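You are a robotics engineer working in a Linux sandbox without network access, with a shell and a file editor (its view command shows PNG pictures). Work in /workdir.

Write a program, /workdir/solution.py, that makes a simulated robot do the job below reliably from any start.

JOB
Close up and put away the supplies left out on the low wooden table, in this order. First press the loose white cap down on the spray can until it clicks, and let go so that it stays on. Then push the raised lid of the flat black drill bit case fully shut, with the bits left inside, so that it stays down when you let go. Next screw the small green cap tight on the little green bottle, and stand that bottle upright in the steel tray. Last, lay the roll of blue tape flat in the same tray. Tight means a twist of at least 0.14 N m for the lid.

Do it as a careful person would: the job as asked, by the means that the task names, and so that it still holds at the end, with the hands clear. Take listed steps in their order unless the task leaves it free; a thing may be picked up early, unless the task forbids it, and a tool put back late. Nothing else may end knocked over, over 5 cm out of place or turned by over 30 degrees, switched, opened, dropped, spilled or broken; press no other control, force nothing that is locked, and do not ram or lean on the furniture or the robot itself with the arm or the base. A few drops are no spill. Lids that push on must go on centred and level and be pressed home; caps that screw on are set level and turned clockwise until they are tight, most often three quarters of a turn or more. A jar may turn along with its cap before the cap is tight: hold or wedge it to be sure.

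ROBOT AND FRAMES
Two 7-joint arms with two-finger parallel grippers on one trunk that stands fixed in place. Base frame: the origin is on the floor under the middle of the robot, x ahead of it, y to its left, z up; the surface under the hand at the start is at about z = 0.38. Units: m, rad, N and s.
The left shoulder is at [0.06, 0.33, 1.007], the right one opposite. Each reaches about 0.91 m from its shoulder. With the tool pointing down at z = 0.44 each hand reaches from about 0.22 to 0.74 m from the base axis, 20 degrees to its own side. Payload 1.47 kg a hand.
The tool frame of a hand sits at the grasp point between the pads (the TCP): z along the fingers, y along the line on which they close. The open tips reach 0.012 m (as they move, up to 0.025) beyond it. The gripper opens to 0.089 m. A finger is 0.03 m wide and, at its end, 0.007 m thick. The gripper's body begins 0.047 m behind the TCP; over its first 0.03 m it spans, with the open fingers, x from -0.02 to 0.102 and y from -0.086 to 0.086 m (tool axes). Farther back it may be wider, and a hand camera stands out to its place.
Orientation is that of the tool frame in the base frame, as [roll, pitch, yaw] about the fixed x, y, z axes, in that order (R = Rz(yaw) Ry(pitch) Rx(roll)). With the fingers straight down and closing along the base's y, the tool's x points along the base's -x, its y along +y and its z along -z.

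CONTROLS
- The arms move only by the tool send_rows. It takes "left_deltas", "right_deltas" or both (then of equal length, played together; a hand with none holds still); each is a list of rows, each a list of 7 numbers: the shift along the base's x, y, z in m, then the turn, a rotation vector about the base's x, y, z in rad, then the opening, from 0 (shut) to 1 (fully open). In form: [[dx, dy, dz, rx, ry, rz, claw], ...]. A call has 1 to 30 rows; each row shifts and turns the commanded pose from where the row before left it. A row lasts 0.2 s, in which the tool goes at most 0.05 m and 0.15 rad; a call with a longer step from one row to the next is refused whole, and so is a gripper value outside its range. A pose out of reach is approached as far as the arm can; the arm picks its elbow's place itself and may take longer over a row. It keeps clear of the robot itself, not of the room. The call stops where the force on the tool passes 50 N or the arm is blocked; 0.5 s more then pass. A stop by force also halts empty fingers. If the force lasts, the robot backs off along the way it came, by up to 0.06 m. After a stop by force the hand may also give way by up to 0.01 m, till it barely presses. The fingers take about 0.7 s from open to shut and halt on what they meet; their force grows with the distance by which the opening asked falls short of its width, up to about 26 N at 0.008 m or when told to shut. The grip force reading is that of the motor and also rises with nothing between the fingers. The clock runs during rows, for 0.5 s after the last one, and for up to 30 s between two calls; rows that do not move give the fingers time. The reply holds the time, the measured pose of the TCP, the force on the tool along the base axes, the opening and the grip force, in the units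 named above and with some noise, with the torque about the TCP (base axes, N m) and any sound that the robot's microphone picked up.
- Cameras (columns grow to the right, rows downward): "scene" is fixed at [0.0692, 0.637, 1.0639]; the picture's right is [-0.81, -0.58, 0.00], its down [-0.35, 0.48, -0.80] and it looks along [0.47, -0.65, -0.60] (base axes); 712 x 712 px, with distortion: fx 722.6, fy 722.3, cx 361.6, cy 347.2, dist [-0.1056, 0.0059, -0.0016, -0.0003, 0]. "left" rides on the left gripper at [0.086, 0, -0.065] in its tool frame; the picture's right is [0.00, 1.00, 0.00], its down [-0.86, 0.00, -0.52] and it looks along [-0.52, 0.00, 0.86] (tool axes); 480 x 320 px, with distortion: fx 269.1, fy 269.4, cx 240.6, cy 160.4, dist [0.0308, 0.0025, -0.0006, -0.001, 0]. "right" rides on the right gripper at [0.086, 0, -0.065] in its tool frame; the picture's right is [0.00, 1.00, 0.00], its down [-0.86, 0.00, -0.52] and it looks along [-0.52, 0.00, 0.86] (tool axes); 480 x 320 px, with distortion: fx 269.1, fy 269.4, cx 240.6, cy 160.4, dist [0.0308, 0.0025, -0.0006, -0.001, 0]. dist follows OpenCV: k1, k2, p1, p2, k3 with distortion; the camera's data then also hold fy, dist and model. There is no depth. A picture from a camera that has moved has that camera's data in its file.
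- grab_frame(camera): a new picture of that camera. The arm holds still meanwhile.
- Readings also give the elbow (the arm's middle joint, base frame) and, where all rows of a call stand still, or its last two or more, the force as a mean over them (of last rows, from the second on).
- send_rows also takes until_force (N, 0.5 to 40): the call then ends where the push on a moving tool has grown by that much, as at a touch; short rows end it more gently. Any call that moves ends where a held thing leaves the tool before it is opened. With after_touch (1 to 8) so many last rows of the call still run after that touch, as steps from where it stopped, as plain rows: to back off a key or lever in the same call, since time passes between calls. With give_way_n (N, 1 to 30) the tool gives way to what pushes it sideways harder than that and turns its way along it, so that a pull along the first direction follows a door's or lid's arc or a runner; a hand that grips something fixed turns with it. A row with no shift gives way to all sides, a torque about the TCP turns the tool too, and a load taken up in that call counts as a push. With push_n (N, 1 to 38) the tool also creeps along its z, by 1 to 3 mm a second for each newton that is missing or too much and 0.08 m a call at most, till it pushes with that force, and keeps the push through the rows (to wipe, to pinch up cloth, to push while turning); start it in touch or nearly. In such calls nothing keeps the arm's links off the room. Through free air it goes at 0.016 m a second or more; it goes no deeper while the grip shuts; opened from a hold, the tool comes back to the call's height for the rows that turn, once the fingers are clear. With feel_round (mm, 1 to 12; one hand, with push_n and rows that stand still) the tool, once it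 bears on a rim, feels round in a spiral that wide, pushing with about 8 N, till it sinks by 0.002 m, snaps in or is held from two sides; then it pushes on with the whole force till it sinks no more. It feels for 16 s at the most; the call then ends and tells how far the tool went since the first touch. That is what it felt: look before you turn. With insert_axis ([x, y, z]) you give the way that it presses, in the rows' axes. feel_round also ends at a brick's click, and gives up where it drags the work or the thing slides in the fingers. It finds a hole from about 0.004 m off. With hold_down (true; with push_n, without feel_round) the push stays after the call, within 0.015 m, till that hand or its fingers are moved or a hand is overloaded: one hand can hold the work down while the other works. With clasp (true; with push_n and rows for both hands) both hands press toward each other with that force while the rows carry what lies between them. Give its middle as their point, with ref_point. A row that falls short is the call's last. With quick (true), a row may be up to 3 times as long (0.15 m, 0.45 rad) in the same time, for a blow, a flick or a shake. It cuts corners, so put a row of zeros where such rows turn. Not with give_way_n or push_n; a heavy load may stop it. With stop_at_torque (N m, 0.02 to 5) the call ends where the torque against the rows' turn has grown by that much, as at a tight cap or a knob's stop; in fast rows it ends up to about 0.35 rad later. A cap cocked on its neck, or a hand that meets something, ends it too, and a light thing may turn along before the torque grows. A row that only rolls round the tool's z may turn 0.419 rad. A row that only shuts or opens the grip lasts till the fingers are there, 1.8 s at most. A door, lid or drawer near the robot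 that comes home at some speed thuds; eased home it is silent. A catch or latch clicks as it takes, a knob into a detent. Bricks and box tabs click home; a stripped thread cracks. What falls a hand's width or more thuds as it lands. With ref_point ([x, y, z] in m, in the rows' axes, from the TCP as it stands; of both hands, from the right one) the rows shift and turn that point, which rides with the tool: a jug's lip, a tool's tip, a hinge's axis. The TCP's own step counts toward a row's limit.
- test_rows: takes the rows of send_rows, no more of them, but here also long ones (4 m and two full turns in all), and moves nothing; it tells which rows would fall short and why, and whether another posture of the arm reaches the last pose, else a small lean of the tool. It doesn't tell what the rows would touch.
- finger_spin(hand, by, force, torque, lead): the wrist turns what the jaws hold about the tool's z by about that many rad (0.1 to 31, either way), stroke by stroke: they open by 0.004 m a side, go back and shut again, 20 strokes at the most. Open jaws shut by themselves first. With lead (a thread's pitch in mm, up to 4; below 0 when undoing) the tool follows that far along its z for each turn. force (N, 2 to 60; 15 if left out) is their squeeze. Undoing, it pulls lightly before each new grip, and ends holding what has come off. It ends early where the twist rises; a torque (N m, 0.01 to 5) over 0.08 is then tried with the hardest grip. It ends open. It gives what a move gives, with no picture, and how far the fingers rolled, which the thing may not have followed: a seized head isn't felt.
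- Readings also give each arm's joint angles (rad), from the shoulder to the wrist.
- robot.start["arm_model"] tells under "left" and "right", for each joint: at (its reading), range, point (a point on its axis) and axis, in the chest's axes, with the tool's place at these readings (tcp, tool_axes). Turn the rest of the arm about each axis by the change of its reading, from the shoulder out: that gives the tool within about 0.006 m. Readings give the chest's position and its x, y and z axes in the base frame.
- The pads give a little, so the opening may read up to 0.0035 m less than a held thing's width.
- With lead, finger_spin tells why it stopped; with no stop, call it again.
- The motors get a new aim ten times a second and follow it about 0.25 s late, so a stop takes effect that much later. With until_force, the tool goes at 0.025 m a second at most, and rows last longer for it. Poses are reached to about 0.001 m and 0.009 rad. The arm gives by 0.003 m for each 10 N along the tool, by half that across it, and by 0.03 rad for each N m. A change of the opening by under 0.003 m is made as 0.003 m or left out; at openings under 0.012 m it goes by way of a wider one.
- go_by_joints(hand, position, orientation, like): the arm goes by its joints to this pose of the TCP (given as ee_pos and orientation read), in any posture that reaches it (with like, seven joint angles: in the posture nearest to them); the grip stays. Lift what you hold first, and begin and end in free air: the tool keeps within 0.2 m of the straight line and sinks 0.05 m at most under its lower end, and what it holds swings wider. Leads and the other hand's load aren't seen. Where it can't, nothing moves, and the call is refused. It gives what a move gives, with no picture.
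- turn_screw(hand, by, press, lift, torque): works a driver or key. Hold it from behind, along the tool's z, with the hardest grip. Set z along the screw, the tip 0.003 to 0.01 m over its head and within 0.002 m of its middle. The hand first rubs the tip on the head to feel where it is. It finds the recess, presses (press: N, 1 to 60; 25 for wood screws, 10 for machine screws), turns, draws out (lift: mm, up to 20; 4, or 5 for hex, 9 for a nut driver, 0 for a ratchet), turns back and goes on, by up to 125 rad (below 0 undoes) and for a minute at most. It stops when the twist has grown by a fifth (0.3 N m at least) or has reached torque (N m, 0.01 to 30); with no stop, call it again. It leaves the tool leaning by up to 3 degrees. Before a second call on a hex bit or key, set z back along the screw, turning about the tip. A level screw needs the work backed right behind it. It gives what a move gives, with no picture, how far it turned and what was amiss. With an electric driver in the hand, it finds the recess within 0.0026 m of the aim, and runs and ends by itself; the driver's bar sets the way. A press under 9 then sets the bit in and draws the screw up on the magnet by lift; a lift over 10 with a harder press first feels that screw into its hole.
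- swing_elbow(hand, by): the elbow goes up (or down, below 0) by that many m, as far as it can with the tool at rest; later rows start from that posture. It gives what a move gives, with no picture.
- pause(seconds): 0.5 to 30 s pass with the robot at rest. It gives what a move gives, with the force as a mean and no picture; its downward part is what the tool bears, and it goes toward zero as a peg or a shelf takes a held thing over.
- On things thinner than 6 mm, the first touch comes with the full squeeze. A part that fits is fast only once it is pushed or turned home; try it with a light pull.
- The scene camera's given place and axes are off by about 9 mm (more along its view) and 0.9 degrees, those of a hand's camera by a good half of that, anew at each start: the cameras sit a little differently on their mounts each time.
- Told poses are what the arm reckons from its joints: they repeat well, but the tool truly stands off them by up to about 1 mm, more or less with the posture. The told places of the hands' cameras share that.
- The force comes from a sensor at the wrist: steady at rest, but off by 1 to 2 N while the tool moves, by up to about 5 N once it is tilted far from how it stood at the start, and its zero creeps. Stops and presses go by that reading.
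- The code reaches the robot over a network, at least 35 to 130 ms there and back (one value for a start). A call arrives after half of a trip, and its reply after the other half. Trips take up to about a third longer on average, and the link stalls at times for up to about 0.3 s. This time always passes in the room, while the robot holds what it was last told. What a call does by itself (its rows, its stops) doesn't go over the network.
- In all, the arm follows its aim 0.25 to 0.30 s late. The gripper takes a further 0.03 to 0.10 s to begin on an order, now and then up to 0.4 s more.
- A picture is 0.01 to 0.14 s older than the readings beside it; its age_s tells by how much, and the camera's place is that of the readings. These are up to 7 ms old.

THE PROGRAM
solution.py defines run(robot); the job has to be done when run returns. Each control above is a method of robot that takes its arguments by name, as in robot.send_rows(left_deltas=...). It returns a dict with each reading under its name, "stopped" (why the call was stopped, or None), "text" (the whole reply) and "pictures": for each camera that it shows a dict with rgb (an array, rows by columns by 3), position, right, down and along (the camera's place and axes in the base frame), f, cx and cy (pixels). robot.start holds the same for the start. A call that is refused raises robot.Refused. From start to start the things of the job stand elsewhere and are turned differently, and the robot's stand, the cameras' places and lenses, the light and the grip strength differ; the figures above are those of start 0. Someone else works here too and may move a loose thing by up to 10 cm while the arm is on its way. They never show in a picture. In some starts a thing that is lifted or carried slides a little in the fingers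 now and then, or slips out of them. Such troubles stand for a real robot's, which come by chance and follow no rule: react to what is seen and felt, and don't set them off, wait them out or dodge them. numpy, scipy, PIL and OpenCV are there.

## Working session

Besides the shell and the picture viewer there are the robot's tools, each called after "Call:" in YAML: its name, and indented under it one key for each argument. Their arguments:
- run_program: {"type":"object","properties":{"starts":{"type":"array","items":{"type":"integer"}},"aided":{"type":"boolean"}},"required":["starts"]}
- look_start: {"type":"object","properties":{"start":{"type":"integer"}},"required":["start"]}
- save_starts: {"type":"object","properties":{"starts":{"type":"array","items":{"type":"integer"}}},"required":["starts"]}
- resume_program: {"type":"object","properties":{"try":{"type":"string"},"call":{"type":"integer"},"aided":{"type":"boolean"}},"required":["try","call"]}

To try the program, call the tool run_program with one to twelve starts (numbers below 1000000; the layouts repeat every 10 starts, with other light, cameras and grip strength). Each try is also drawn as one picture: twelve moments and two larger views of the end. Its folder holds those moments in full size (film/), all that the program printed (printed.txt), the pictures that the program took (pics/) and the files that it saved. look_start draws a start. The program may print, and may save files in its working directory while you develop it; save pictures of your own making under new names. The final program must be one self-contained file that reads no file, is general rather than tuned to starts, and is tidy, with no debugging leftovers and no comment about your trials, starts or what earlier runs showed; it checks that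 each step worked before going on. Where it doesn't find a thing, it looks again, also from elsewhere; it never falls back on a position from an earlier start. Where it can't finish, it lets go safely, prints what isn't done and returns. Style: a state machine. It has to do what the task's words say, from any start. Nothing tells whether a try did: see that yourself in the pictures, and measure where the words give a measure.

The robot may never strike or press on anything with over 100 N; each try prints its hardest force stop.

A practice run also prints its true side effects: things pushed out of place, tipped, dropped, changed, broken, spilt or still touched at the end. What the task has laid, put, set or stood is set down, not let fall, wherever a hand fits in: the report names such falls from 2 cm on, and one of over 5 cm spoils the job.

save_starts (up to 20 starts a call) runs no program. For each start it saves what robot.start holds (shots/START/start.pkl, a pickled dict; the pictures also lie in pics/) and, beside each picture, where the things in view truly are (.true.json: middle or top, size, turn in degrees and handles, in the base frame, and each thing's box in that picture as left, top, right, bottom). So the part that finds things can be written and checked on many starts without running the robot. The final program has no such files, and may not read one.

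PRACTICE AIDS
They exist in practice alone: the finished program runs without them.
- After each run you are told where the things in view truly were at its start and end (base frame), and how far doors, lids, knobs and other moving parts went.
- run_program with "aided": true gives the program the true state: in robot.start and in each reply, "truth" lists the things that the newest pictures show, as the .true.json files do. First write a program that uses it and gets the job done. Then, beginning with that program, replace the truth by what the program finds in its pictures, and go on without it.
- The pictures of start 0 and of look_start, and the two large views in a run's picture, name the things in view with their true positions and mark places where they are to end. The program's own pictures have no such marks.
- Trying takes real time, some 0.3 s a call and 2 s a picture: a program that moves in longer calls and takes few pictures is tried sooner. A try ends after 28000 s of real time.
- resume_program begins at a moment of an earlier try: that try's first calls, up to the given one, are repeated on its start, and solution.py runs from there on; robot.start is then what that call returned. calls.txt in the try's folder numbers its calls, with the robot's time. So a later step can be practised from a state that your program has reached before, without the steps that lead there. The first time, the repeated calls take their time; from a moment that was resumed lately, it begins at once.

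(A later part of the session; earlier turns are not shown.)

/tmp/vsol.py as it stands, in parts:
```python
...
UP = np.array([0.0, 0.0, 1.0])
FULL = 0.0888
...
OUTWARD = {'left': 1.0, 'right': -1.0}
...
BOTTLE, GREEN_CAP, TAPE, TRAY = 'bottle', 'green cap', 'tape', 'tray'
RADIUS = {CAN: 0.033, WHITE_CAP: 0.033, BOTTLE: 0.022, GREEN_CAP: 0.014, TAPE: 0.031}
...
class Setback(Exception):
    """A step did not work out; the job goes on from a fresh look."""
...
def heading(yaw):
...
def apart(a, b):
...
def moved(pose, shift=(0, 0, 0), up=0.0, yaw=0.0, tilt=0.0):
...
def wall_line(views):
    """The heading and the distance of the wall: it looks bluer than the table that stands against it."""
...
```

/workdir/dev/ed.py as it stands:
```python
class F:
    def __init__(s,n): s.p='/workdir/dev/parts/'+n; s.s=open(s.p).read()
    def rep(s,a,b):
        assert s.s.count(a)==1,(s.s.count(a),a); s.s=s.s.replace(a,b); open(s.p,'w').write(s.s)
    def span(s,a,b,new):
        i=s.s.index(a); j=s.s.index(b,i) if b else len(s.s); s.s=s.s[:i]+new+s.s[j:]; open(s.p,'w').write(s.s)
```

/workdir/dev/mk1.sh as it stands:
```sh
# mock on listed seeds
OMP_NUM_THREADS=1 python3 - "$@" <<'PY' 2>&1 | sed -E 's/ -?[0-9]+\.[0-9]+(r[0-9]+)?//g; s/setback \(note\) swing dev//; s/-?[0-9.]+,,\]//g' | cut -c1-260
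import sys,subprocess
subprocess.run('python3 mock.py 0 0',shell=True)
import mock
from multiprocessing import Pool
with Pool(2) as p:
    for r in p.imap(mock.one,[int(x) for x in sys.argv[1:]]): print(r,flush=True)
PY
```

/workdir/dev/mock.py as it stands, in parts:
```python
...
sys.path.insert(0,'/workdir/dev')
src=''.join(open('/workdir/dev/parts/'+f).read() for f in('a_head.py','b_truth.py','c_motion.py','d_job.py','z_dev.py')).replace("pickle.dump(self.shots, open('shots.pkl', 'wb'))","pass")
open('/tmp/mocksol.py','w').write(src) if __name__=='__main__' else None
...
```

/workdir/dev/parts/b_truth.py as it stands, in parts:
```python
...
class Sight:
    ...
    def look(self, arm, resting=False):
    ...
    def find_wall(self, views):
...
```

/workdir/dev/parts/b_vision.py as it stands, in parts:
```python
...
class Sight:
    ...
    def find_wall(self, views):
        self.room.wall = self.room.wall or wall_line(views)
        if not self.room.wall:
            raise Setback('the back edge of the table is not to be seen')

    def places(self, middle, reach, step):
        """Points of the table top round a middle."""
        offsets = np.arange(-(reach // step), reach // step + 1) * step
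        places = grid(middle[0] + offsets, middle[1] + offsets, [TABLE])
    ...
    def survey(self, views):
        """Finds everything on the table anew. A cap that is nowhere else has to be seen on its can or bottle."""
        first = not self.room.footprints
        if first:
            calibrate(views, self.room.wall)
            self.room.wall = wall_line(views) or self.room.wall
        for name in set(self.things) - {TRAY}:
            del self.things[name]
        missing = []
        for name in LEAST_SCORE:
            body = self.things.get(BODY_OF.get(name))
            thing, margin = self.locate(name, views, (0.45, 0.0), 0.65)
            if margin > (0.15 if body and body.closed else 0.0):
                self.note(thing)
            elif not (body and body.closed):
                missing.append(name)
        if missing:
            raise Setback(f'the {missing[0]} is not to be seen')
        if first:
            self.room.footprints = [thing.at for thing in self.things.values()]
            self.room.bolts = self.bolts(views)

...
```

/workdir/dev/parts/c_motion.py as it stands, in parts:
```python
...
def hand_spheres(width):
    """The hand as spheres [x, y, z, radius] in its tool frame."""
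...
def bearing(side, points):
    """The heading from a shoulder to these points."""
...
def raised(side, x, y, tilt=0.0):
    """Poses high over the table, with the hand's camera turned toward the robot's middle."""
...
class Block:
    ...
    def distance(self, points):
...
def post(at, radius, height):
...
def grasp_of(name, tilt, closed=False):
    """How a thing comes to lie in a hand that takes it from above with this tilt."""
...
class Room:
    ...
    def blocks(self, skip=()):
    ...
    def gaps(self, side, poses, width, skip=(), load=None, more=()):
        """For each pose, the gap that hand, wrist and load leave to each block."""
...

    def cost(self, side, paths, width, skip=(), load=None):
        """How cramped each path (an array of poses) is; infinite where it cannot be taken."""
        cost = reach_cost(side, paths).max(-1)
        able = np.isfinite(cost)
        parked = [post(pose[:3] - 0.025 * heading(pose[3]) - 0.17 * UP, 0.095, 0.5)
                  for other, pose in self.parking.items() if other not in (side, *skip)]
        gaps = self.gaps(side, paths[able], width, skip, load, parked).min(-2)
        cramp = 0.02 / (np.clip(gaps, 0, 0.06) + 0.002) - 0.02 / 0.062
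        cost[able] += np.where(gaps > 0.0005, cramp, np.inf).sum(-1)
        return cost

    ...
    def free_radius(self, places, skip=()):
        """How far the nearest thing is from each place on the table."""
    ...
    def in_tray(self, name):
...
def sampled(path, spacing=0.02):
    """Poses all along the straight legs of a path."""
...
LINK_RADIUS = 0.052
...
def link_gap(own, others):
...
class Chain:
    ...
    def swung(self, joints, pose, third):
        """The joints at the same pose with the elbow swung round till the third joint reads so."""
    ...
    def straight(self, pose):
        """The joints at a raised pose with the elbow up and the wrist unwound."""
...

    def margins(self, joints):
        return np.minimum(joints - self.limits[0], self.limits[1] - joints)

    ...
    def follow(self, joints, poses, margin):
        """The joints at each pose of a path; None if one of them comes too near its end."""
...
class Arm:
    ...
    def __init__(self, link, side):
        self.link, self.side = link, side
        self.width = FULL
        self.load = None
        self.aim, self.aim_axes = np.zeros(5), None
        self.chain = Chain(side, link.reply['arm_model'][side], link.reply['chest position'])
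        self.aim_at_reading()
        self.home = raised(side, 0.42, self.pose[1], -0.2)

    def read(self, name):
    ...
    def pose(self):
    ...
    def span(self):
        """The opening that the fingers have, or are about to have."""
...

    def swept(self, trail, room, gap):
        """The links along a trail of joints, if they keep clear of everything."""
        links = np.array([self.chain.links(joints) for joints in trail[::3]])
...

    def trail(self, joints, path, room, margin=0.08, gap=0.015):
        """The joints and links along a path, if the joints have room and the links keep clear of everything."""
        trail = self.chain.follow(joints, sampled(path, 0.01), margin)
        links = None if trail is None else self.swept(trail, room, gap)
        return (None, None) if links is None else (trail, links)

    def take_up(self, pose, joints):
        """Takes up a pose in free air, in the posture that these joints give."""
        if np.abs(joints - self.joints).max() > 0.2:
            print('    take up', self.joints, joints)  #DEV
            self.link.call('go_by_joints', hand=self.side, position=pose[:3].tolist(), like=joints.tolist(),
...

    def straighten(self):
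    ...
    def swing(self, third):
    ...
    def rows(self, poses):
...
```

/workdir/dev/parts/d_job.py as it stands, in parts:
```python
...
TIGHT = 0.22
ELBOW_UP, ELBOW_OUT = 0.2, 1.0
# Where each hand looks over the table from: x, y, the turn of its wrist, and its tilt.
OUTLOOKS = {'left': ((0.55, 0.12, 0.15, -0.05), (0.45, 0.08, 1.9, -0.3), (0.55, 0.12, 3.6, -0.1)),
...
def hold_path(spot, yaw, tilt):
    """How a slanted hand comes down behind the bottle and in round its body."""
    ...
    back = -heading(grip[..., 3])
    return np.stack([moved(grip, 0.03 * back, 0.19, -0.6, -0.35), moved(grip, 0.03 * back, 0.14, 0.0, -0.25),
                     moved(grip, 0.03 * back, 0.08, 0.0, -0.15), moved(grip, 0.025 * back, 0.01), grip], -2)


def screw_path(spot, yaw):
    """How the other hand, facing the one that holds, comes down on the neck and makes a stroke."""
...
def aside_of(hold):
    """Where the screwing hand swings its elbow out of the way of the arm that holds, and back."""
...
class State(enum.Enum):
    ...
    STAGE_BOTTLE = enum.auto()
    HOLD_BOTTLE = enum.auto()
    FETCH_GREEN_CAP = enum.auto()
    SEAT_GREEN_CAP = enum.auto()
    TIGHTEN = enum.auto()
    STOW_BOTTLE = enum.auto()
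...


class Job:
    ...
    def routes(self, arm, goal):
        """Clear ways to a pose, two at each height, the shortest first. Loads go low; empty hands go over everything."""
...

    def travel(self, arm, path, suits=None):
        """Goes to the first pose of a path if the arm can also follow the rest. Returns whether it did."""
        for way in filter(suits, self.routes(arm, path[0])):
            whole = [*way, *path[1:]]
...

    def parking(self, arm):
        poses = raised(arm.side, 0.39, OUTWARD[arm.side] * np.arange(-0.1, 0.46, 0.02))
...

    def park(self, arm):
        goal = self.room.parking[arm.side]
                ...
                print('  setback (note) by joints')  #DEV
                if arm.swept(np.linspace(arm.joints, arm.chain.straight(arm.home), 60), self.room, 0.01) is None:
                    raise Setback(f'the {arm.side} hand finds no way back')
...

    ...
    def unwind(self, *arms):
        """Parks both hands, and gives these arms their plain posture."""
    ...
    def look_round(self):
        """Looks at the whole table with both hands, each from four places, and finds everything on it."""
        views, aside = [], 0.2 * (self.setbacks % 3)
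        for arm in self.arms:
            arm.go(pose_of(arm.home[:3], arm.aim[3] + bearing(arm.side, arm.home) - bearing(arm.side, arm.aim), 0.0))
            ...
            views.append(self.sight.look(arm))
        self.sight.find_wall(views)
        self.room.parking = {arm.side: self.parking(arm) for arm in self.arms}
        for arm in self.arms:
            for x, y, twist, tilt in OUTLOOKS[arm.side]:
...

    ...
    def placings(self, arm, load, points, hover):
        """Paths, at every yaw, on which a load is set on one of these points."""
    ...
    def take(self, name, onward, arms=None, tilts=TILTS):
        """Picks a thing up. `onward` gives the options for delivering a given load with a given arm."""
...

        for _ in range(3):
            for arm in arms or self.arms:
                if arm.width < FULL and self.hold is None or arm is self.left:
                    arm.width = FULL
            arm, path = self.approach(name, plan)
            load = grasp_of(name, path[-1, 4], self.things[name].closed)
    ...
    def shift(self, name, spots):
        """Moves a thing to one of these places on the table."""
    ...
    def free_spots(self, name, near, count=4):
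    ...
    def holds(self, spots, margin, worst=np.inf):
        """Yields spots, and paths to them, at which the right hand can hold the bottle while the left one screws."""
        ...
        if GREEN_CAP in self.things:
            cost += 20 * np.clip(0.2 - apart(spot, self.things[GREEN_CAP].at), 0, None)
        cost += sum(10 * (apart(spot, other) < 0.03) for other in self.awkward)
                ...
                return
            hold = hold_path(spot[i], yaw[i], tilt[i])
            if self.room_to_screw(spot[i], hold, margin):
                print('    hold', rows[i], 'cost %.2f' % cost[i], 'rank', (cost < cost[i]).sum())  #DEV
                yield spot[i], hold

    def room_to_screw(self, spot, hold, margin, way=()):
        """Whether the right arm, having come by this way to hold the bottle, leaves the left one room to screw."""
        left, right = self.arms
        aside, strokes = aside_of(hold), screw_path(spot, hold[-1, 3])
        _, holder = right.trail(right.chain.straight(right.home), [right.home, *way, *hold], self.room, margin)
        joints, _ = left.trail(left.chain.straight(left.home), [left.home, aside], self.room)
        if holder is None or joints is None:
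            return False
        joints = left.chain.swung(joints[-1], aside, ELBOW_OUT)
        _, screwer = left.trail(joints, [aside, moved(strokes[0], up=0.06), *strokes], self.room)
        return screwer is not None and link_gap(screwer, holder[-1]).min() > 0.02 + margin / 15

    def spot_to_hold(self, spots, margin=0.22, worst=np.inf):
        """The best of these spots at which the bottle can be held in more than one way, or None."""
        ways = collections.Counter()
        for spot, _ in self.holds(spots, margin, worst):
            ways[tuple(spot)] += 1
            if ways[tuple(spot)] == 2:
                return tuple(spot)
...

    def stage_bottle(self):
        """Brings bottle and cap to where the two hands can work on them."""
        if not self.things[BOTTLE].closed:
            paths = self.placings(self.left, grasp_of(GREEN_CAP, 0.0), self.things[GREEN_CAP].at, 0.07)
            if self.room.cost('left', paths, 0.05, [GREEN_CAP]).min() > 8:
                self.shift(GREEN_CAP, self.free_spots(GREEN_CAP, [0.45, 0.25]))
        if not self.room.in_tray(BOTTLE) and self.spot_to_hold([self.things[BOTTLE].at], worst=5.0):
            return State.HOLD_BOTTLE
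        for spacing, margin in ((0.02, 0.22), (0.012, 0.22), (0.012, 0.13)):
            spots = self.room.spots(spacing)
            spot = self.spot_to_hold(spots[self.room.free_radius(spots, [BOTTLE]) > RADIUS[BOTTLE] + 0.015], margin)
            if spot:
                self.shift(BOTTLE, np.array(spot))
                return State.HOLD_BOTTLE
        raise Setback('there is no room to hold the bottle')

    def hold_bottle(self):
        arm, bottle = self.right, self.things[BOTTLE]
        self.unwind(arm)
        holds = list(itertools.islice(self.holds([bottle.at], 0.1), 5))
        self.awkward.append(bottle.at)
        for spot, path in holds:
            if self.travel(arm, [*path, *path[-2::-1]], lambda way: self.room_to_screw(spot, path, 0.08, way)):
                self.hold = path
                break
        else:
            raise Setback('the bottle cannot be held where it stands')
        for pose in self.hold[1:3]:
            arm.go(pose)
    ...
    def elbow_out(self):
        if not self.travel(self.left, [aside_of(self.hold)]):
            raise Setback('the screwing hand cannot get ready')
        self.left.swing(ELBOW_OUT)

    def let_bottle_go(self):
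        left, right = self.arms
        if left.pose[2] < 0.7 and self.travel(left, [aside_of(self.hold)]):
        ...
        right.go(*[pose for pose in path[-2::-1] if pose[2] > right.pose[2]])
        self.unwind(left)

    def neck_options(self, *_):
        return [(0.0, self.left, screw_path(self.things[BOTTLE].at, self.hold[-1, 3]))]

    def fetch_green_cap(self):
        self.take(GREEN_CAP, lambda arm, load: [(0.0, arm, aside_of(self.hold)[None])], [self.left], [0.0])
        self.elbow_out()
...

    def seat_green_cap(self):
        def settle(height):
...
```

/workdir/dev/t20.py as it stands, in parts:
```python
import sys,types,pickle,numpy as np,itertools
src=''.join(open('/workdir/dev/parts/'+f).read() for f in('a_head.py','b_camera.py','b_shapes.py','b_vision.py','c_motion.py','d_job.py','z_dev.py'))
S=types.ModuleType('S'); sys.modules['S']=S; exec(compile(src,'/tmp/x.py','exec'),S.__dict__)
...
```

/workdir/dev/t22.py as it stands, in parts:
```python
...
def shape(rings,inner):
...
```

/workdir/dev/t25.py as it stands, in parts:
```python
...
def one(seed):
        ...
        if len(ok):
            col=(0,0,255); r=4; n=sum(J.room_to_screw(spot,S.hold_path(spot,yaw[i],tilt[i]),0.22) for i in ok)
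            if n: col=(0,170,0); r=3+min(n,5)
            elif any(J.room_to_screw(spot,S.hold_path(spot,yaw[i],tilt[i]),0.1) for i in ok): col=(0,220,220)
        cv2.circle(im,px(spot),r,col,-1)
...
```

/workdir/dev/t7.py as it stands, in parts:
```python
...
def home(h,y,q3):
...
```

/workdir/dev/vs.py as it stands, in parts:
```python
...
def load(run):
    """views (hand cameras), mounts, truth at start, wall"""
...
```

```bash
cd /workdir/runs; grep -B3 "left the tool" */log.txt | grep -E "left the tool|^[0-9a-z_]+/log.txt-    [lr] " | cut -c1-100 | head -40
```

```text
021_start20/log.txt-    l 75.3 [0.6966, 0.1693, 0.5456] yaw -0.00 tilt 0.30 F [-0.1, 0.6, -0.7] Tz -
021_start20/log.txt-    l 77.5 [0.6971, 0.1686, 0.5106] yaw -0.00 tilt 0.30 F [0.0, 0.4, -0.5] Tz 0.
021_start20/log.txt-    l 78.8 [0.6971, 0.1687, 0.5111] yaw 0.00 tilt 0.30 F [0.1, 0.4, 0.9] Tz 0.01
021_start20/log.txt:    l 80.0 [0.6959, 0.169, 0.5353] yaw 0.00 tilt 0.30 F [0.1, 0.5, -0.3] Tz -0.0
024_start30/log.txt-    l 160.8 [0.6996, 0.1694, 0.5106] yaw -0.00 tilt 0.15 F [0.0, -0.3, 0.4] Tz 0
024_start30/log.txt-    l 162.1 [0.7017, 0.1691, 0.5144] yaw 0.00 tilt 0.15 F [-0.2, -0.4, 4.8] Tz 0
024_start30/log.txt:    l 163.5 [0.6994, 0.1697, 0.5358] yaw -0.00 tilt 0.15 F [0.1, -0.6, 0.4] Tz 0
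024_start33/log.txt:    r 327.1 [0.4279, 0.2163, 0.4396] yaw 0.89 tilt 0.46 F [0.3, 0.0, 0.1] Tz 0.0
036_start77/log.txt:    l 365.1 [0.4296, 0.219, 0.4604] yaw 1.80 tilt 0.00 F [0.1, 0.3, 0.3] Tz 0.0 
038_start96/log.txt-    l 160.7 [0.682, 0.0802, 0.5192] yaw 0.00 tilt 0.15 F [0.0, 0.0, 0.4] Tz 0.01
038_start96/log.txt:    l 162.3 [0.6817, 0.0797, 0.5446] yaw 0.00 tilt 0.15 F [0.2, 0.1, 0.4] Tz 0.0
038_start96/log.txt-    l 455.2 [0.4181, 0.0044, 0.4053] yaw -3.14 tilt 0.01 F [0.0, 0.0, 0.1] Tz 0.
038_start96/log.txt:    l 456.8 [0.418, 0.0043, 0.43] yaw -3.14 tilt 0.01 F [-0.2, 0.4, 0.4] Tz 0.01
```

```bash
cd /workdir/dev; cat > /tmp/e1.py <<'EOF'
import sys; sys.path.insert(0,'/workdir/dev')
from ed import F
f=F('c_motion.py')
f.rep("        self.home = raised(side, 0.42, self.pose[1], -0.2)\n","        self.start = self.pose\n        self.home = raised(side, 0.42, OUTWARD[side] * 0.16, -0.2)\n")
f=F('d_job.py')
f.span("    def parking(self, arm):","    def park(self, arm):",'''    def find_berths(self, arm):
        """Chooses an arm's home, near its start but with room to turn, and a parking place a little farther out."""
        (yaw, offset), out = self.room.wall, OUTWARD[arm.side]
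        poses = raised(arm.side, 0.42, out * np.arange(min(out * arm.start[1], 0.36), -0.2, -0.01), -0.2)
        arm.home = poses[np.argmax(offset - poses[:, :3] @ heading(yaw) > 0.16)]
        poses = raised(arm.side, 0.39, arm.home[1] + out * np.arange(0.1, -0.1, -0.01))
        self.room.parking[arm.side] = poses[np.argmax(self.room.gaps(arm.side, poses, FULL)[:, 1:].min(-1) > 0.06)]

''')
f.rep("""        views, aside = [], 0.2 * (self.setbacks % 3)
""","""        if not self.room.wall:
            self.sight.find_wall([self.sight.look(arm) for arm in self.arms])
            for arm in self.arms:
                self.find_berths(arm)
        views, aside = [], 0.2 * (self.setbacks % 3)
""")
f.rep("""        self.sight.find_wall(views)
        self.room.parking = {arm.side: self.parking(arm) for arm in self.arms}
""","")
f.rep("20 * np.clip(0.2 - apart(spot, self.things[GREEN_CAP].at), 0, None)","60 * np.clip(0.12 - apart(spot, self.things[GREEN_CAP].at), 0, None)")
f.span("        joints, _ = left.trail(left.chain.straight(left.home), [left.home, aside], self.room)","    def spot_to_hold",'''        parking = self.room.parking['left']
        joints, _ = left.trail(left.chain.straight(left.home), [left.home, parking, moved(aside, up=0.13), aside], self.room)
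        if holder is None or joints is None:
            return False
        joints = left.chain.swung(joints[-1], aside, ELBOW_OUT)
        _, screwer = left.trail(joints, [aside, moved(strokes[0], up=0.06), *strokes], self.room)
        return screwer is not None and link_gap(screwer, holder[-1]).min() > 0.02 + margin / 15

''')
f.span('    def stage_bottle(self):','        holds = list(','''    def stage_bottle(self):
        """Brings bottle and cap to where the two hands can work on them."""
        closed = self.things[BOTTLE].closed
        if not closed:
            paths = self.placings(self.left, grasp_of(GREEN_CAP, 0.0), self.things[GREEN_CAP].at, 0.07)
            if self.room.cost('left', paths, 0.05, [GREEN_CAP]).min() > 8:
                self.shift(GREEN_CAP, self.free_spots(GREEN_CAP, [0.45, 0.25]))
        if self.room.in_tray(BOTTLE) or not self.spot_to_hold([self.things[BOTTLE].at], worst=5.0):
            self.shift(BOTTLE, self.new_spot_to_hold())
        return State.HOLD_BOTTLE if closed else State.FETCH_GREEN_CAP

    def new_spot_to_hold(self):
        for spacing, margin in ((0.02, 0.22), (0.012, 0.22), (0.012, 0.13)):
            spots = self.room.spots(spacing)
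            spot = self.spot_to_hold(spots[self.room.free_radius(spots, [BOTTLE]) > RADIUS[BOTTLE] + 0.015], margin)
            if spot:
                return np.array(spot)
        raise Setback('there is no room to hold the bottle')

    def fetch_green_cap(self):
        self.take(GREEN_CAP, lambda arm, load: [(0.0, arm, arm.home[None])], [self.left], [0.0])
        return State.HOLD_BOTTLE

    def hold_bottle(self):
        arm, bottle = self.right, self.things[BOTTLE]
        self.unwind(*self.arms)
        self.park(self.left)
''')
f.span("        if not self.things[BOTTLE].closed:\n            return State.FETCH_GREEN_CAP","    def let_bottle_go",'''        if not self.travel(self.left, [aside_of(self.hold)]):
            raise Setback('the screwing hand cannot get ready')
        self.left.swing(ELBOW_OUT)
        return State.SEAT_GREEN_CAP if self.left.load else State.TIGHTEN

''')
f.span("    def fetch_green_cap(self):\n        self.take(GREEN_CAP, lambda arm, load: [(0.0, arm, aside_of","    def seat_green_cap","")
f.rep("    HOLD_BOTTLE = enum.auto()\n    FETCH_GREEN_CAP = enum.auto()\n","    FETCH_GREEN_CAP = enum.auto()\n    HOLD_BOTTLE = enum.auto()\n")
f.rep("""            for arm in arms or self.arms:
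                if arm.width < FULL and self.hold is None or arm is self.left:
                    arm.width = FULL
""","""            self.left.width = self.right.width = FULL
""")
f.rep("def neck_options(self, *_):","def neck_options(self):")
f=F('b_vision.py')
f.rep("self.room.wall = self.room.wall or wall_line(views)","self.room.wall = wall_line(views)")
EOF
python3 /tmp/e1.py; grep -n "def hold_bottle" -A34 parts/d_job.py; sed -i 's/        if self.first:\n            A = -0.579/X/' parts/b_truth.py; sh mk1.sh 0 1 2 3 4 5 6 7 8 9
```

```text
574:    def hold_bottle(self):
575-        arm, bottle = self.right, self.things[BOTTLE]
576-        self.unwind(*self.arms)
577-        self.park(self.left)
578-        holds = list(itertools.islice(self.holds([bottle.at], 0.1), 5))
579-        self.awkward.append(bottle.at)
580-        for spot, path in holds:
581-            if self.travel(arm, [*path, *path[-2::-1]], lambda way: self.room_to_screw(spot, path, 0.08, way)):
582-                self.hold = path
583-                break
584-        else:
585-            raise Setback('the bottle cannot be held where it stands')
586-        for pose in self.hold[1:3]:
587-            arm.go(pose)
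588-            if not self.sight.confirm(BOTTLE, self.sight.look(arm), 0.012):
589-                raise Setback('the bottle is not where it stood')
590-            self.things[BOTTLE] = bottle
591-        if arm.feel(*self.hold[3:], force=5.0):
592-            raise Setback('the holding hand met something')
593-        arm.settle(self.hold[-1])
594-        if abs(arm.grip(0.0) - 2 * RADIUS[BOTTLE]) > 0.005:
595-            raise Setback('the bottle is not between the fingers')
596-        self.awkward.pop()
597-        self.sight.faint.add(BOTTLE)
598-        if not self.travel(self.left, [aside_of(self.hold)]):
599-            raise Setback('the screwing hand cannot get ready')
600-        self.left.swing(ELBOW_OUT)
601-        return State.SEAT_GREEN_CAP if self.left.load else State.TIGHTEN
602-
603-    def let_bottle_go(self):
604-        left, right = self.arms
605-        if left.pose[2] < 0.7 and self.travel(left, [aside_of(self.hold)]):
606-            left.swing(ELBOW_UP)
607-        self.park(left)
608-        path, self.hold = self.hold, None
0 DONE t=305 scoot=102@123 arms=84 calls=184 cpu=19 LIMIT setback right [  ] | LIMIT setback right [  ] | LIMIT setback right [   -0.
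1 DONE t=317 scoot=121@119 arms=39 calls=192 cpu=13 
2 DONE t=303 scoot=140@119 arms=44 calls=185 cpu=12 
3 DONE t=315 scoot=175@123 arms=46 calls=187 cpu=17 
4 DONE t=324 scoot=150@138 arms=26 calls=198 cpu=14 
5 DONE t=323 scoot=172@135 arms=52 calls=186 cpu=13 
6 DONE t=310 scoot=91@157 arms=46 calls=190 cpu=12 
7 DONE t=322 scoot=206@135 arms=49 calls=191 cpu=13 
8 DONE t=303 scoot=69@115 arms=33 calls=184 cpu=10 
9 DONE t=315 scoot=136@120 arms=31 calls=191 cpu=12 
```

```bash
cd /workdir/dev; grep -n -B4 -A3 LIMIT /tmp/mock0.txt | cut -c1-170 | head -30; python3 -c "
import pickle; s=pickle.load(open('/workdir/shots/0/start.pkl','rb')); print(s['arm_model']['right']['range'])"
```

```text
139-    hold [ 0.4689 -0.1173  0.38   -0.1954  0.96  ] cost 1.81 rank 10
140-    r 133.0 [0.4293, -0.1215, 0.6449] yaw -0.50 tilt 0.61 F [0, 0, 0] Tz 0 o 0.0888 q [1.4, 0.9, -0.8, 2.3, -1.3, 0.0, -0.4] 
141-    r 134.7 [0.4293, -0.1215, 0.5949] yaw 0.10 tilt 0.71 F [0, 0, 0] Tz 0 o 0.0888 q [2.0, 2.0, -1.0, 2.4, -0.5, -1.0, -0.8] 
142-    truth green cap [np.float64(0.3907242783324003), np.float64(0.39110953890284095), np.float64(0.7595000000000001)] tilt 0
143:  LIMIT setback right [ 2.1359  2.0789 -0.8755  2.3001 -0.2351 -0.7985 -0.7257]
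144-    r 135.6 [0.4293, -0.1215, 0.5349] yaw 0.11 tilt 0.81 F [0, 0, 0] Tz 0 o 0.0888 q [2.1, 2.1, -0.9, 2.3, -0.2, -0.8, -0.7] 
145:  LIMIT setback right [ 2.1448  2.0878 -0.8616  2.2884 -0.2139 -0.7797 -0.7277]
146:  LIMIT setback right [ 2.153   2.0961 -0.8475  2.2765 -0.1915 -0.7605 -0.7318]
147:  LIMIT setback right [ 2.1606  2.104  -0.8334  2.2641 -0.1682 -0.741  -0.7376]
148:  LIMIT setback right [ 2.1678  2.1117 -0.8194  2.2512 -0.144  -0.7214 -0.7449]
149:  LIMIT setback right [ 2.1747  2.1196 -0.8054  2.2379 -0.119  -0.7016 -0.7534]
150:  LIMIT setback right [ 2.1815  2.1275 -0.7915  2.224  -0.0932 -0.6818 -0.763 ]
151:  LIMIT setback right [ 2.1883  2.1358 -0.7778  2.2096 -0.0667 -0.6619 -0.7736]
152:  LIMIT setback right [ 2.1951  2.1444 -0.7643  2.1947 -0.0394 -0.6419 -0.7849]
153:  LIMIT setback right [ 2.2021  2.1535 -0.751   2.1791 -0.0115 -0.6218 -0.7968]
154:  LIMIT setback right [ 2.2093  2.1631 -0.738   2.163   0.017  -0.6017 -0.8094]
155:  LIMIT setback right [ 2.217   2.1732 -0.7252  2.1462  0.046  -0.5814 -0.8223]
156:  LIMIT setback right [ 2.2251  2.184  -0.7127  2.1288  0.0756 -0.561  -0.8356]
157:  LIMIT setback right [ 2.2338  2.1954 -0.7005  2.1107  0.1056 -0.5404 -0.849 ]
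158:  LIMIT setback right [ 2.2432  2.2076 -0.6886  2.092   0.136  -0.5196 -0.8625]
159:  LIMIT setback right [ 2.2534  2.2205 -0.6771  2.0727  0.1666 -0.4985 -0.8758]
160:  LIMIT setback right [ 2.2326  2.2263 -0.6839  2.0571  0.1785 -0.4994 -0.8954]
161:  LIMIT setback right [ 2.2114  2.2317 -0.6908  2.0413  0.191  -0.5002 -0.916 ]
162:  LIMIT setback right [ 2.1897  2.2368 -0.6976  2.0252  0.2038 -0.501  -0.9375]
163:  LIMIT setback right [ 2.1676  2.2415 -0.7044  2.0088  0.2172 -0.5016 -0.9599]
164:  LIMIT setback right [ 2.145   2.2458 -0.7112  1.9921  0.2309 -0.5022 -0.9831]
165:  LIMIT setback right [ 2.122   2.2498 -0.718   1.9751  0.2451 -0.5027 -1.0071]
166-    r 140.3 [0.4592, -0.1183, 0.4549] yaw 0.11 tilt 0.96 F [0, 0, 0] Tz 0 o 0.0888 q [2.1, 2.1, -0.7, 2.0, 0.2, -0.5, -1.0] 
167:  LIMIT setback right [ 2.1138  2.2446 -0.7139  1.9734  0.2623 -0.5044 -1.0314]
168-    r 141.0 [0.4592, -0.1183, 0.4549] yaw 0.11 tilt 0.96 F [0, 0, 0] Tz 0 o 0.044 q [2.1, 2.1, -0.7, 2.0, 0.3, -0.5, -1.0] 
[[-3.05433, 3.05433], [-2.02458, 2.05949], [-3.05433, 3.05433], [-0.05236, 3.15905], [-3.05433, 3.05433], [-1.65806, 3.10669], [-3.05433, 3.05433]]
```

```bash
cd /workdir/dev; cat > /tmp/e1.py <<'EOF'
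import sys; sys.path.insert(0,'/workdir/dev')
from ed import F
f=F('d_job.py')
f.span("    def room_to_screw(","        joints = left.chain.swung(joints[-1], aside",'''    def room_to_screw(self, spot, hold, margin, way=()):
        """Whether the right arm, having come by this way to hold the bottle, leaves the left one room to screw.

        Its wrist has to stay bent on the way, or it might turn over.
        """
        left, right = self.arms
        trail, holder = right.trail(right.chain.straight(right.home), [right.home, *way, *hold], self.room, margin)
        if holder is None or trail[:, 5].min() < 0.05 + margin / 2:
            return False
        aside, strokes = aside_of(hold), screw_path(spot, hold[-1, 3])
        ready = [left.home, self.room.parking['left'], moved(aside, up=0.13), aside]
        joints, _ = left.trail(left.chain.straight(left.home), ready, self.room)
        if joints is None:
            return False
''')
EOF
python3 /tmp/e1.py; sh mk1.sh 0 1 2 3 4 5 6 7 8 9;  for k in 0 1 2 3 4 5 6 7 8 9; do grep -m1 "  hold \[" /tmp/mock$k.txt; done; python3 t25.py 5 8 0 3 6 9 2>&1 | head
```

```text
0 DONE t=316 scoot=120@131 arms=51 calls=190 cpu=17 
1 DONE t=311 scoot=126@116 arms=32 calls=187 cpu=15 
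2 DONE t=299 scoot=137@155 arms=40 calls=186 cpu=14 
3 DONE t=316 scoot=174@122 arms=29 calls=189 cpu=17 
4 DONE t=317 scoot=143@131 arms=33 calls=192 cpu=14 
5 FAIL t=420 scoot=219@97 arms=9000 calls=189 cpu=124 setback: there is no room to hold the bottle | setback: there is no room to hold the bottle | setback: there is no room to hold the bottle | setback: there is no room to hold the bottle | setback: the
6 DONE t=305 scoot=114@180 arms=32 calls=185 cpu=13 
7 DONE t=312 scoot=167@125 arms=32 calls=190 cpu=14 
8 DONE t=303 scoot=78@115 arms=50 calls=184 cpu=11 
9 DONE t=311 scoot=145@120 arms=47 calls=184 cpu=14 
    hold [ 0.4568 -0.1329  0.38   -0.2889  0.96  ] cost 1.73 rank 133
    hold [ 0.44    0.0122  0.38   -0.1669  0.87  ] cost 3.43 rank 48
    hold [ 0.4553 -0.1239  0.38   -0.2694  0.96  ] cost 2.14 rank 108
    hold [ 0.4349  0.0441  0.38   -0.1156  0.87  ] cost 2.65 rank 78
    hold [ 0.4142 -0.1838  0.38   -0.5085  0.96  ] cost 3.41 rank 19
    hold [0.4543 0.1223 0.38   0.1038 0.96  ] cost 2.27 rank 16
    hold [ 0.5841  0.0896  0.38   -0.0749  0.87  ] cost 5.50 rank 183
    hold [ 0.5694 -0.1052  0.38    0.0406  0.96  ] cost 5.34 rank 58
    hold [ 0.4386 -0.0586  0.38   -0.2781  0.87  ] cost 3.10 rank 80
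```

View /workdir/pics/m0.png

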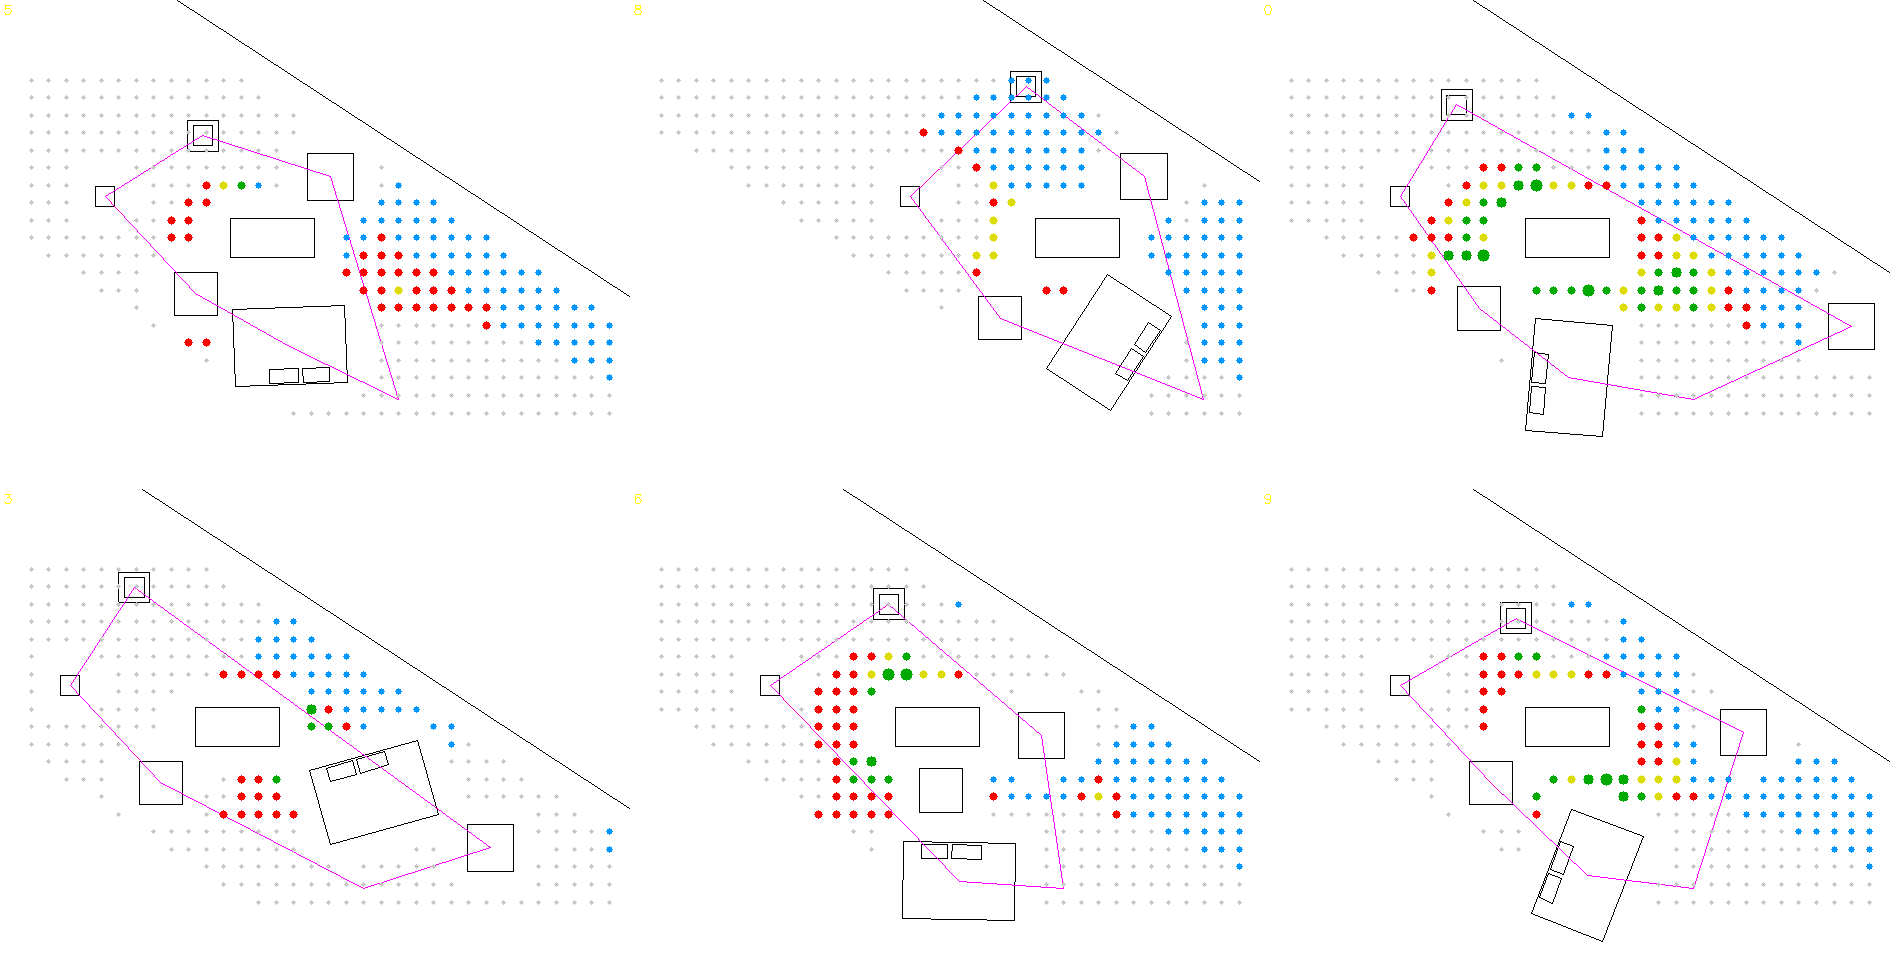

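```bash
cd /workdir/dev; cp -r parts /tmp/parts_before_joint; cat > /tmp/e1.py <<'EOF'
import sys; sys.path.insert(0,'/workdir/dev')
from ed import F
f=F('c_motion.py')
f.rep('''    def margins(self, joints):''','''    def slanted(self, pose, third):
        """The right arm's joints at a pose that points well forward, with the wrist turned over."""
        return self.swung(np.array([bearing(self.side, pose) + 0.3, 0.8, third, 2.2, -2.3, 0.5, 0.0]), pose, third)

    def margins(self, joints):''')
f.rep('''    def cost(self, side, paths, width, skip=(), load=None):''','''    def parked(self, *skip):
        """The room that parked hands take up."""
        return [post(pose[:3] - 0.025 * heading(pose[3]) - 0.17 * UP, 0.095, 0.5)
                for side, pose in self.parking.items() if side not in skip]

    def cost(self, side, paths, width, skip=(), load=None):''')
f.rep('''        parked = [post(pose[:3] - 0.025 * heading(pose[3]) - 0.17 * UP, 0.095, 0.5)
                  for other, pose in self.parking.items() if other not in (side, *skip)]
        gaps = self.gaps(side, paths[able], width, skip, load, parked).min(-2)
''','''        gaps = self.gaps(side, paths[able], width, skip, load, self.parked(side, *skip)).min(-2)
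''')
f.rep('''    def take_up(self, pose, joints):''','''    def gap_by_joints(self, joints, room):
        """How near arm and hand come to anything while the joints go straight between these and those at home."""
        trail, hand = np.linspace(self.chain.straight(self.home), joints, 12), hand_spheres(FULL)
        points = np.array([np.concatenate([tcp + hand[:, :3] @ tool.T, self.chain.links(step)])
                           for step, (tcp, tool, _, _) in zip(trail, map(self.chain.forward, trail))])
        radii = np.pad(hand[:, 3], (0, points.shape[1] - len(hand)), constant_values=LINK_RADIUS)
        return min((block.distance(points) - radii).min() for block in room.blocks() + room.parked(self.side))

    def take_up(self, pose, joints):''')
f.span("    def swept(self, trail, room, gap):","    def gap_by_joints",'''    def trail(self, joints, path, room, margin=0.08, gap=0.015):
        """The joints and links along a path, if the joints have room and the links keep clear of everything."""
        trail = self.chain.follow(joints, sampled(path, 0.01), margin)
        if trail is None:
            return None, None
        links = np.array([self.chain.links(joints) for joints in trail[::3]])
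        gaps = np.array([block.distance(links[:, :-2]).min(-1) - LINK_RADIUS for block in room.blocks()])
        return (trail, links) if (gaps.min(1) > np.minimum(gap, gaps[:, 0] - 0.003)).all() else (None, None)

''')
f=F('d_job.py')
f.rep("if arm.swept(np.linspace(arm.joints, arm.chain.straight(arm.home), 60), self.room, 0.01) is None:","if arm.gap_by_joints(arm.joints, self.room) < 0.005:")
f.rep("moved(grip, 0.03 * back, 0.19, -0.6, -0.35)","moved(grip, 0.03 * back, 0.22, 0.0, -0.2)")
f.span("            hold = hold_path(spot[i], yaw[i], tilt[i])","    def spot_to_hold",'''            hold = hold_path(spot[i], yaw[i], tilt[i])
            joints = self.hold_posture(spot[i], hold, margin)
            if joints is not None:
                print('    hold', rows[i], 'cost %.2f' % cost[i], 'rank', (cost < cost[i]).sum(), joints.round(1))  #DEV
                yield spot[i], hold, joints

    def hold_posture(self, spot, hold, margin):
        """The right arm's joints at the start of a hold that leaves the left arm room to screw, or None."""
        left, right = self.arms
        aside, strokes = aside_of(hold), screw_path(spot, hold[-1, 3])
        ready = [left.home, self.room.parking['left'], moved(aside, up=0.13), aside]
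        trail, screwer = left.trail(left.chain.straight(left.home), ready, self.room)
        if trail is not None:
            joints = left.chain.swung(trail[-1], aside, ELBOW_OUT)
            _, screwer = left.trail(joints, [aside, moved(strokes[0], up=0.06), *strokes], self.room)
        for third in () if screwer is None else HOLDER_ELBOWS:
            trail, holder = right.trail(right.chain.slanted(hold[0], third), hold, self.room)
            if trail is not None and min(right.chain.margins(trail).min(), trail[:, 5].min()) > margin:
                if min(link_gap(screwer, holder[-1]).min(), right.gap_by_joints(trail[0], self.room)) > 0.02 + margin / 15:
                    return trail[0]
        return None

''')
f.rep("ELBOW_UP, ELBOW_OUT = 0.2, 1.0\n","ELBOW_UP, ELBOW_OUT, HOLDER_ELBOWS = 0.2, 1.0, (-0.15, 0.1, -0.4, 0.35)\n")
f.rep("for spot, _ in self.holds(spots, margin, worst):","for spot, _, _ in self.holds(spots, margin, worst):")
f.span("        holds = list(itertools.islice(self.holds([bottle.at], 0.1), 5))","        for pose in self.hold[1:3]:",'''        self.awkward.append(bottle.at)
        _, path, joints = next(itertools.chain(self.holds([bottle.at], 0.2), self.holds([bottle.at], 0.08)), [None] * 3)
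        if path is None:
            raise Setback('the bottle cannot be held where it stands')
        arm.take_up(path[0], joints)
        self.hold = path
''')
f.rep("""        self.unwind(left)
""","""        right.straighten()
        self.unwind(left)
""")
f.rep("def travel(self, arm, path, suits=None):","def travel(self, arm, path):")
f.rep("for way in filter(suits, self.routes(arm, path[0])):","for way in self.routes(arm, path[0]):")
EOF
python3 /tmp/e1.py; sed -i 's/sum(J.room_to_screw(spot,S.hold_path(spot,yaw\[i\],tilt\[i\]),0.22) for/sum(J.hold_posture(spot,S.hold_path(spot,yaw[i],tilt[i]),0.22) is not None for/; s/any(J.room_to_screw(spot,S.hold_path(spot,yaw\[i\],tilt\[i\]),0.1) for/any(J.hold_posture(spot,S.hold_path(spot,yaw[i],tilt[i]),0.1) is not None for/' t25.py; sh mk1.sh 0 1 2 3 4 5 6 7 8 9;  for k in 0 1 2 3 4 5 6 7 8 9; do grep -m1 "  hold \[" /tmp/mock$k.txt; done; python3 t25.py 5 8 0 3 6 9 2>&1 | head
```

```text
0 DONE t=306 scoot=102@123 arms=46 calls=187 cpu=12.2].2].2].2]  | setback (note) swing dev
1 DONE t=310 scoot=126@116 arms=37 calls=185 cpu=11r-0.7]r-0.8]r-0.8]  | setback (note) swing dev
2 DONE t=302 scoot=140@119 arms=42 calls=183 cpu=11r]r].1]r]  | setback (note) swing dev
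3 DONE t=318 scoot=173@154 arms=68 calls=191 cpu=15r-0.3]r-0.1]r-0.2]r-0.3]  | setback (note) swing dev
4 DONE t=322 scoot=139@135 arms=42 calls=196 cpu=12.2].2].2]r-0.2].2]  | setback (note) swing dev
5 DONE t=323 scoot=162@135 arms=42 calls=186 cpu=13r].1].1]  | setback (note) swing dev
6 DONE t=305 scoot=97@180 arms=55 calls=184 cpu=11r-0.8]r-0.7]r-0.8]  | setback (note) swing dev
7 DONE t=319 scoot=166@125 arms=46 calls=195 cpu=11r-0.1]r-0.1]r-0.1]  | setback (note) swing dev
8 DONE t=301 scoot=60@181 arms=35 calls=185 cpu=12.2]r-0.6].1].2]  | setback (note) swing dev
9 DONE t=304 scoot=137@151 arms=38 calls=185 cpu=12.2].2].2]r-0.8]r-0.7]r-0.8]  | setback (note) swing dev
    hold [ 0.4677 -0.1161  0.38    0.1831  0.96  ] cost 1.03 rank 0 [ 1.1  0.6 -0.4  2.5 -2.7  0.5  0.2]
    hold [0.5784 0.0412 0.38   0.1714 0.87  ] cost 2.31 rank 0 [ 0.8  0.8 -0.2  1.8 -1.9  0.2 -0.7]
    hold [ 0.483  -0.1181  0.38   -0.0606  0.96  ] cost 1.48 rank 0 [ 1.1  0.6 -0.4  2.4 -2.3  0.5  0. ]
    hold [0.4401 0.0886 0.38   0.3836 0.96  ] cost 1.13 rank 0 [ 1.1  0.7 -0.2  2.1 -2.3  0.4 -0.3]
    hold [ 0.474  -0.0557  0.38    0.2852  0.87  ] cost 2.79 rank 1 [ 1.1  0.6 -0.4  2.3 -2.8  0.3  0.2]
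    hold [ 0.4579 -0.1168  0.38   -0.0332  0.96  ] cost 1.79 rank 6 [ 1.1  0.6 -0.4  2.4 -2.3  0.5  0. ]
    hold [0.5541 0.1288 0.38   0.1483 0.96  ] cost 1.44 rank 0 [ 1.   0.9 -0.2  1.7 -1.7  0.4 -0.8]
    hold [0.4573 0.0053 0.38   0.401  0.96  ] cost 1.23 rank 0 [ 1.   0.6 -0.2  2.3 -2.6  0.5 -0.1]
    hold [ 0.4639 -0.0839  0.38    0.2472  0.87  ] cost 2.63 rank 14 [ 1.1  0.6 -0.4  2.4 -2.8  0.4  0.2]
    hold [ 0.4502 -0.114   0.38    0.1306  0.96  ] cost 2.19 rank 4 [ 1.1  0.6 -0.4  2.5 -2.6  0.5  0.2]
```

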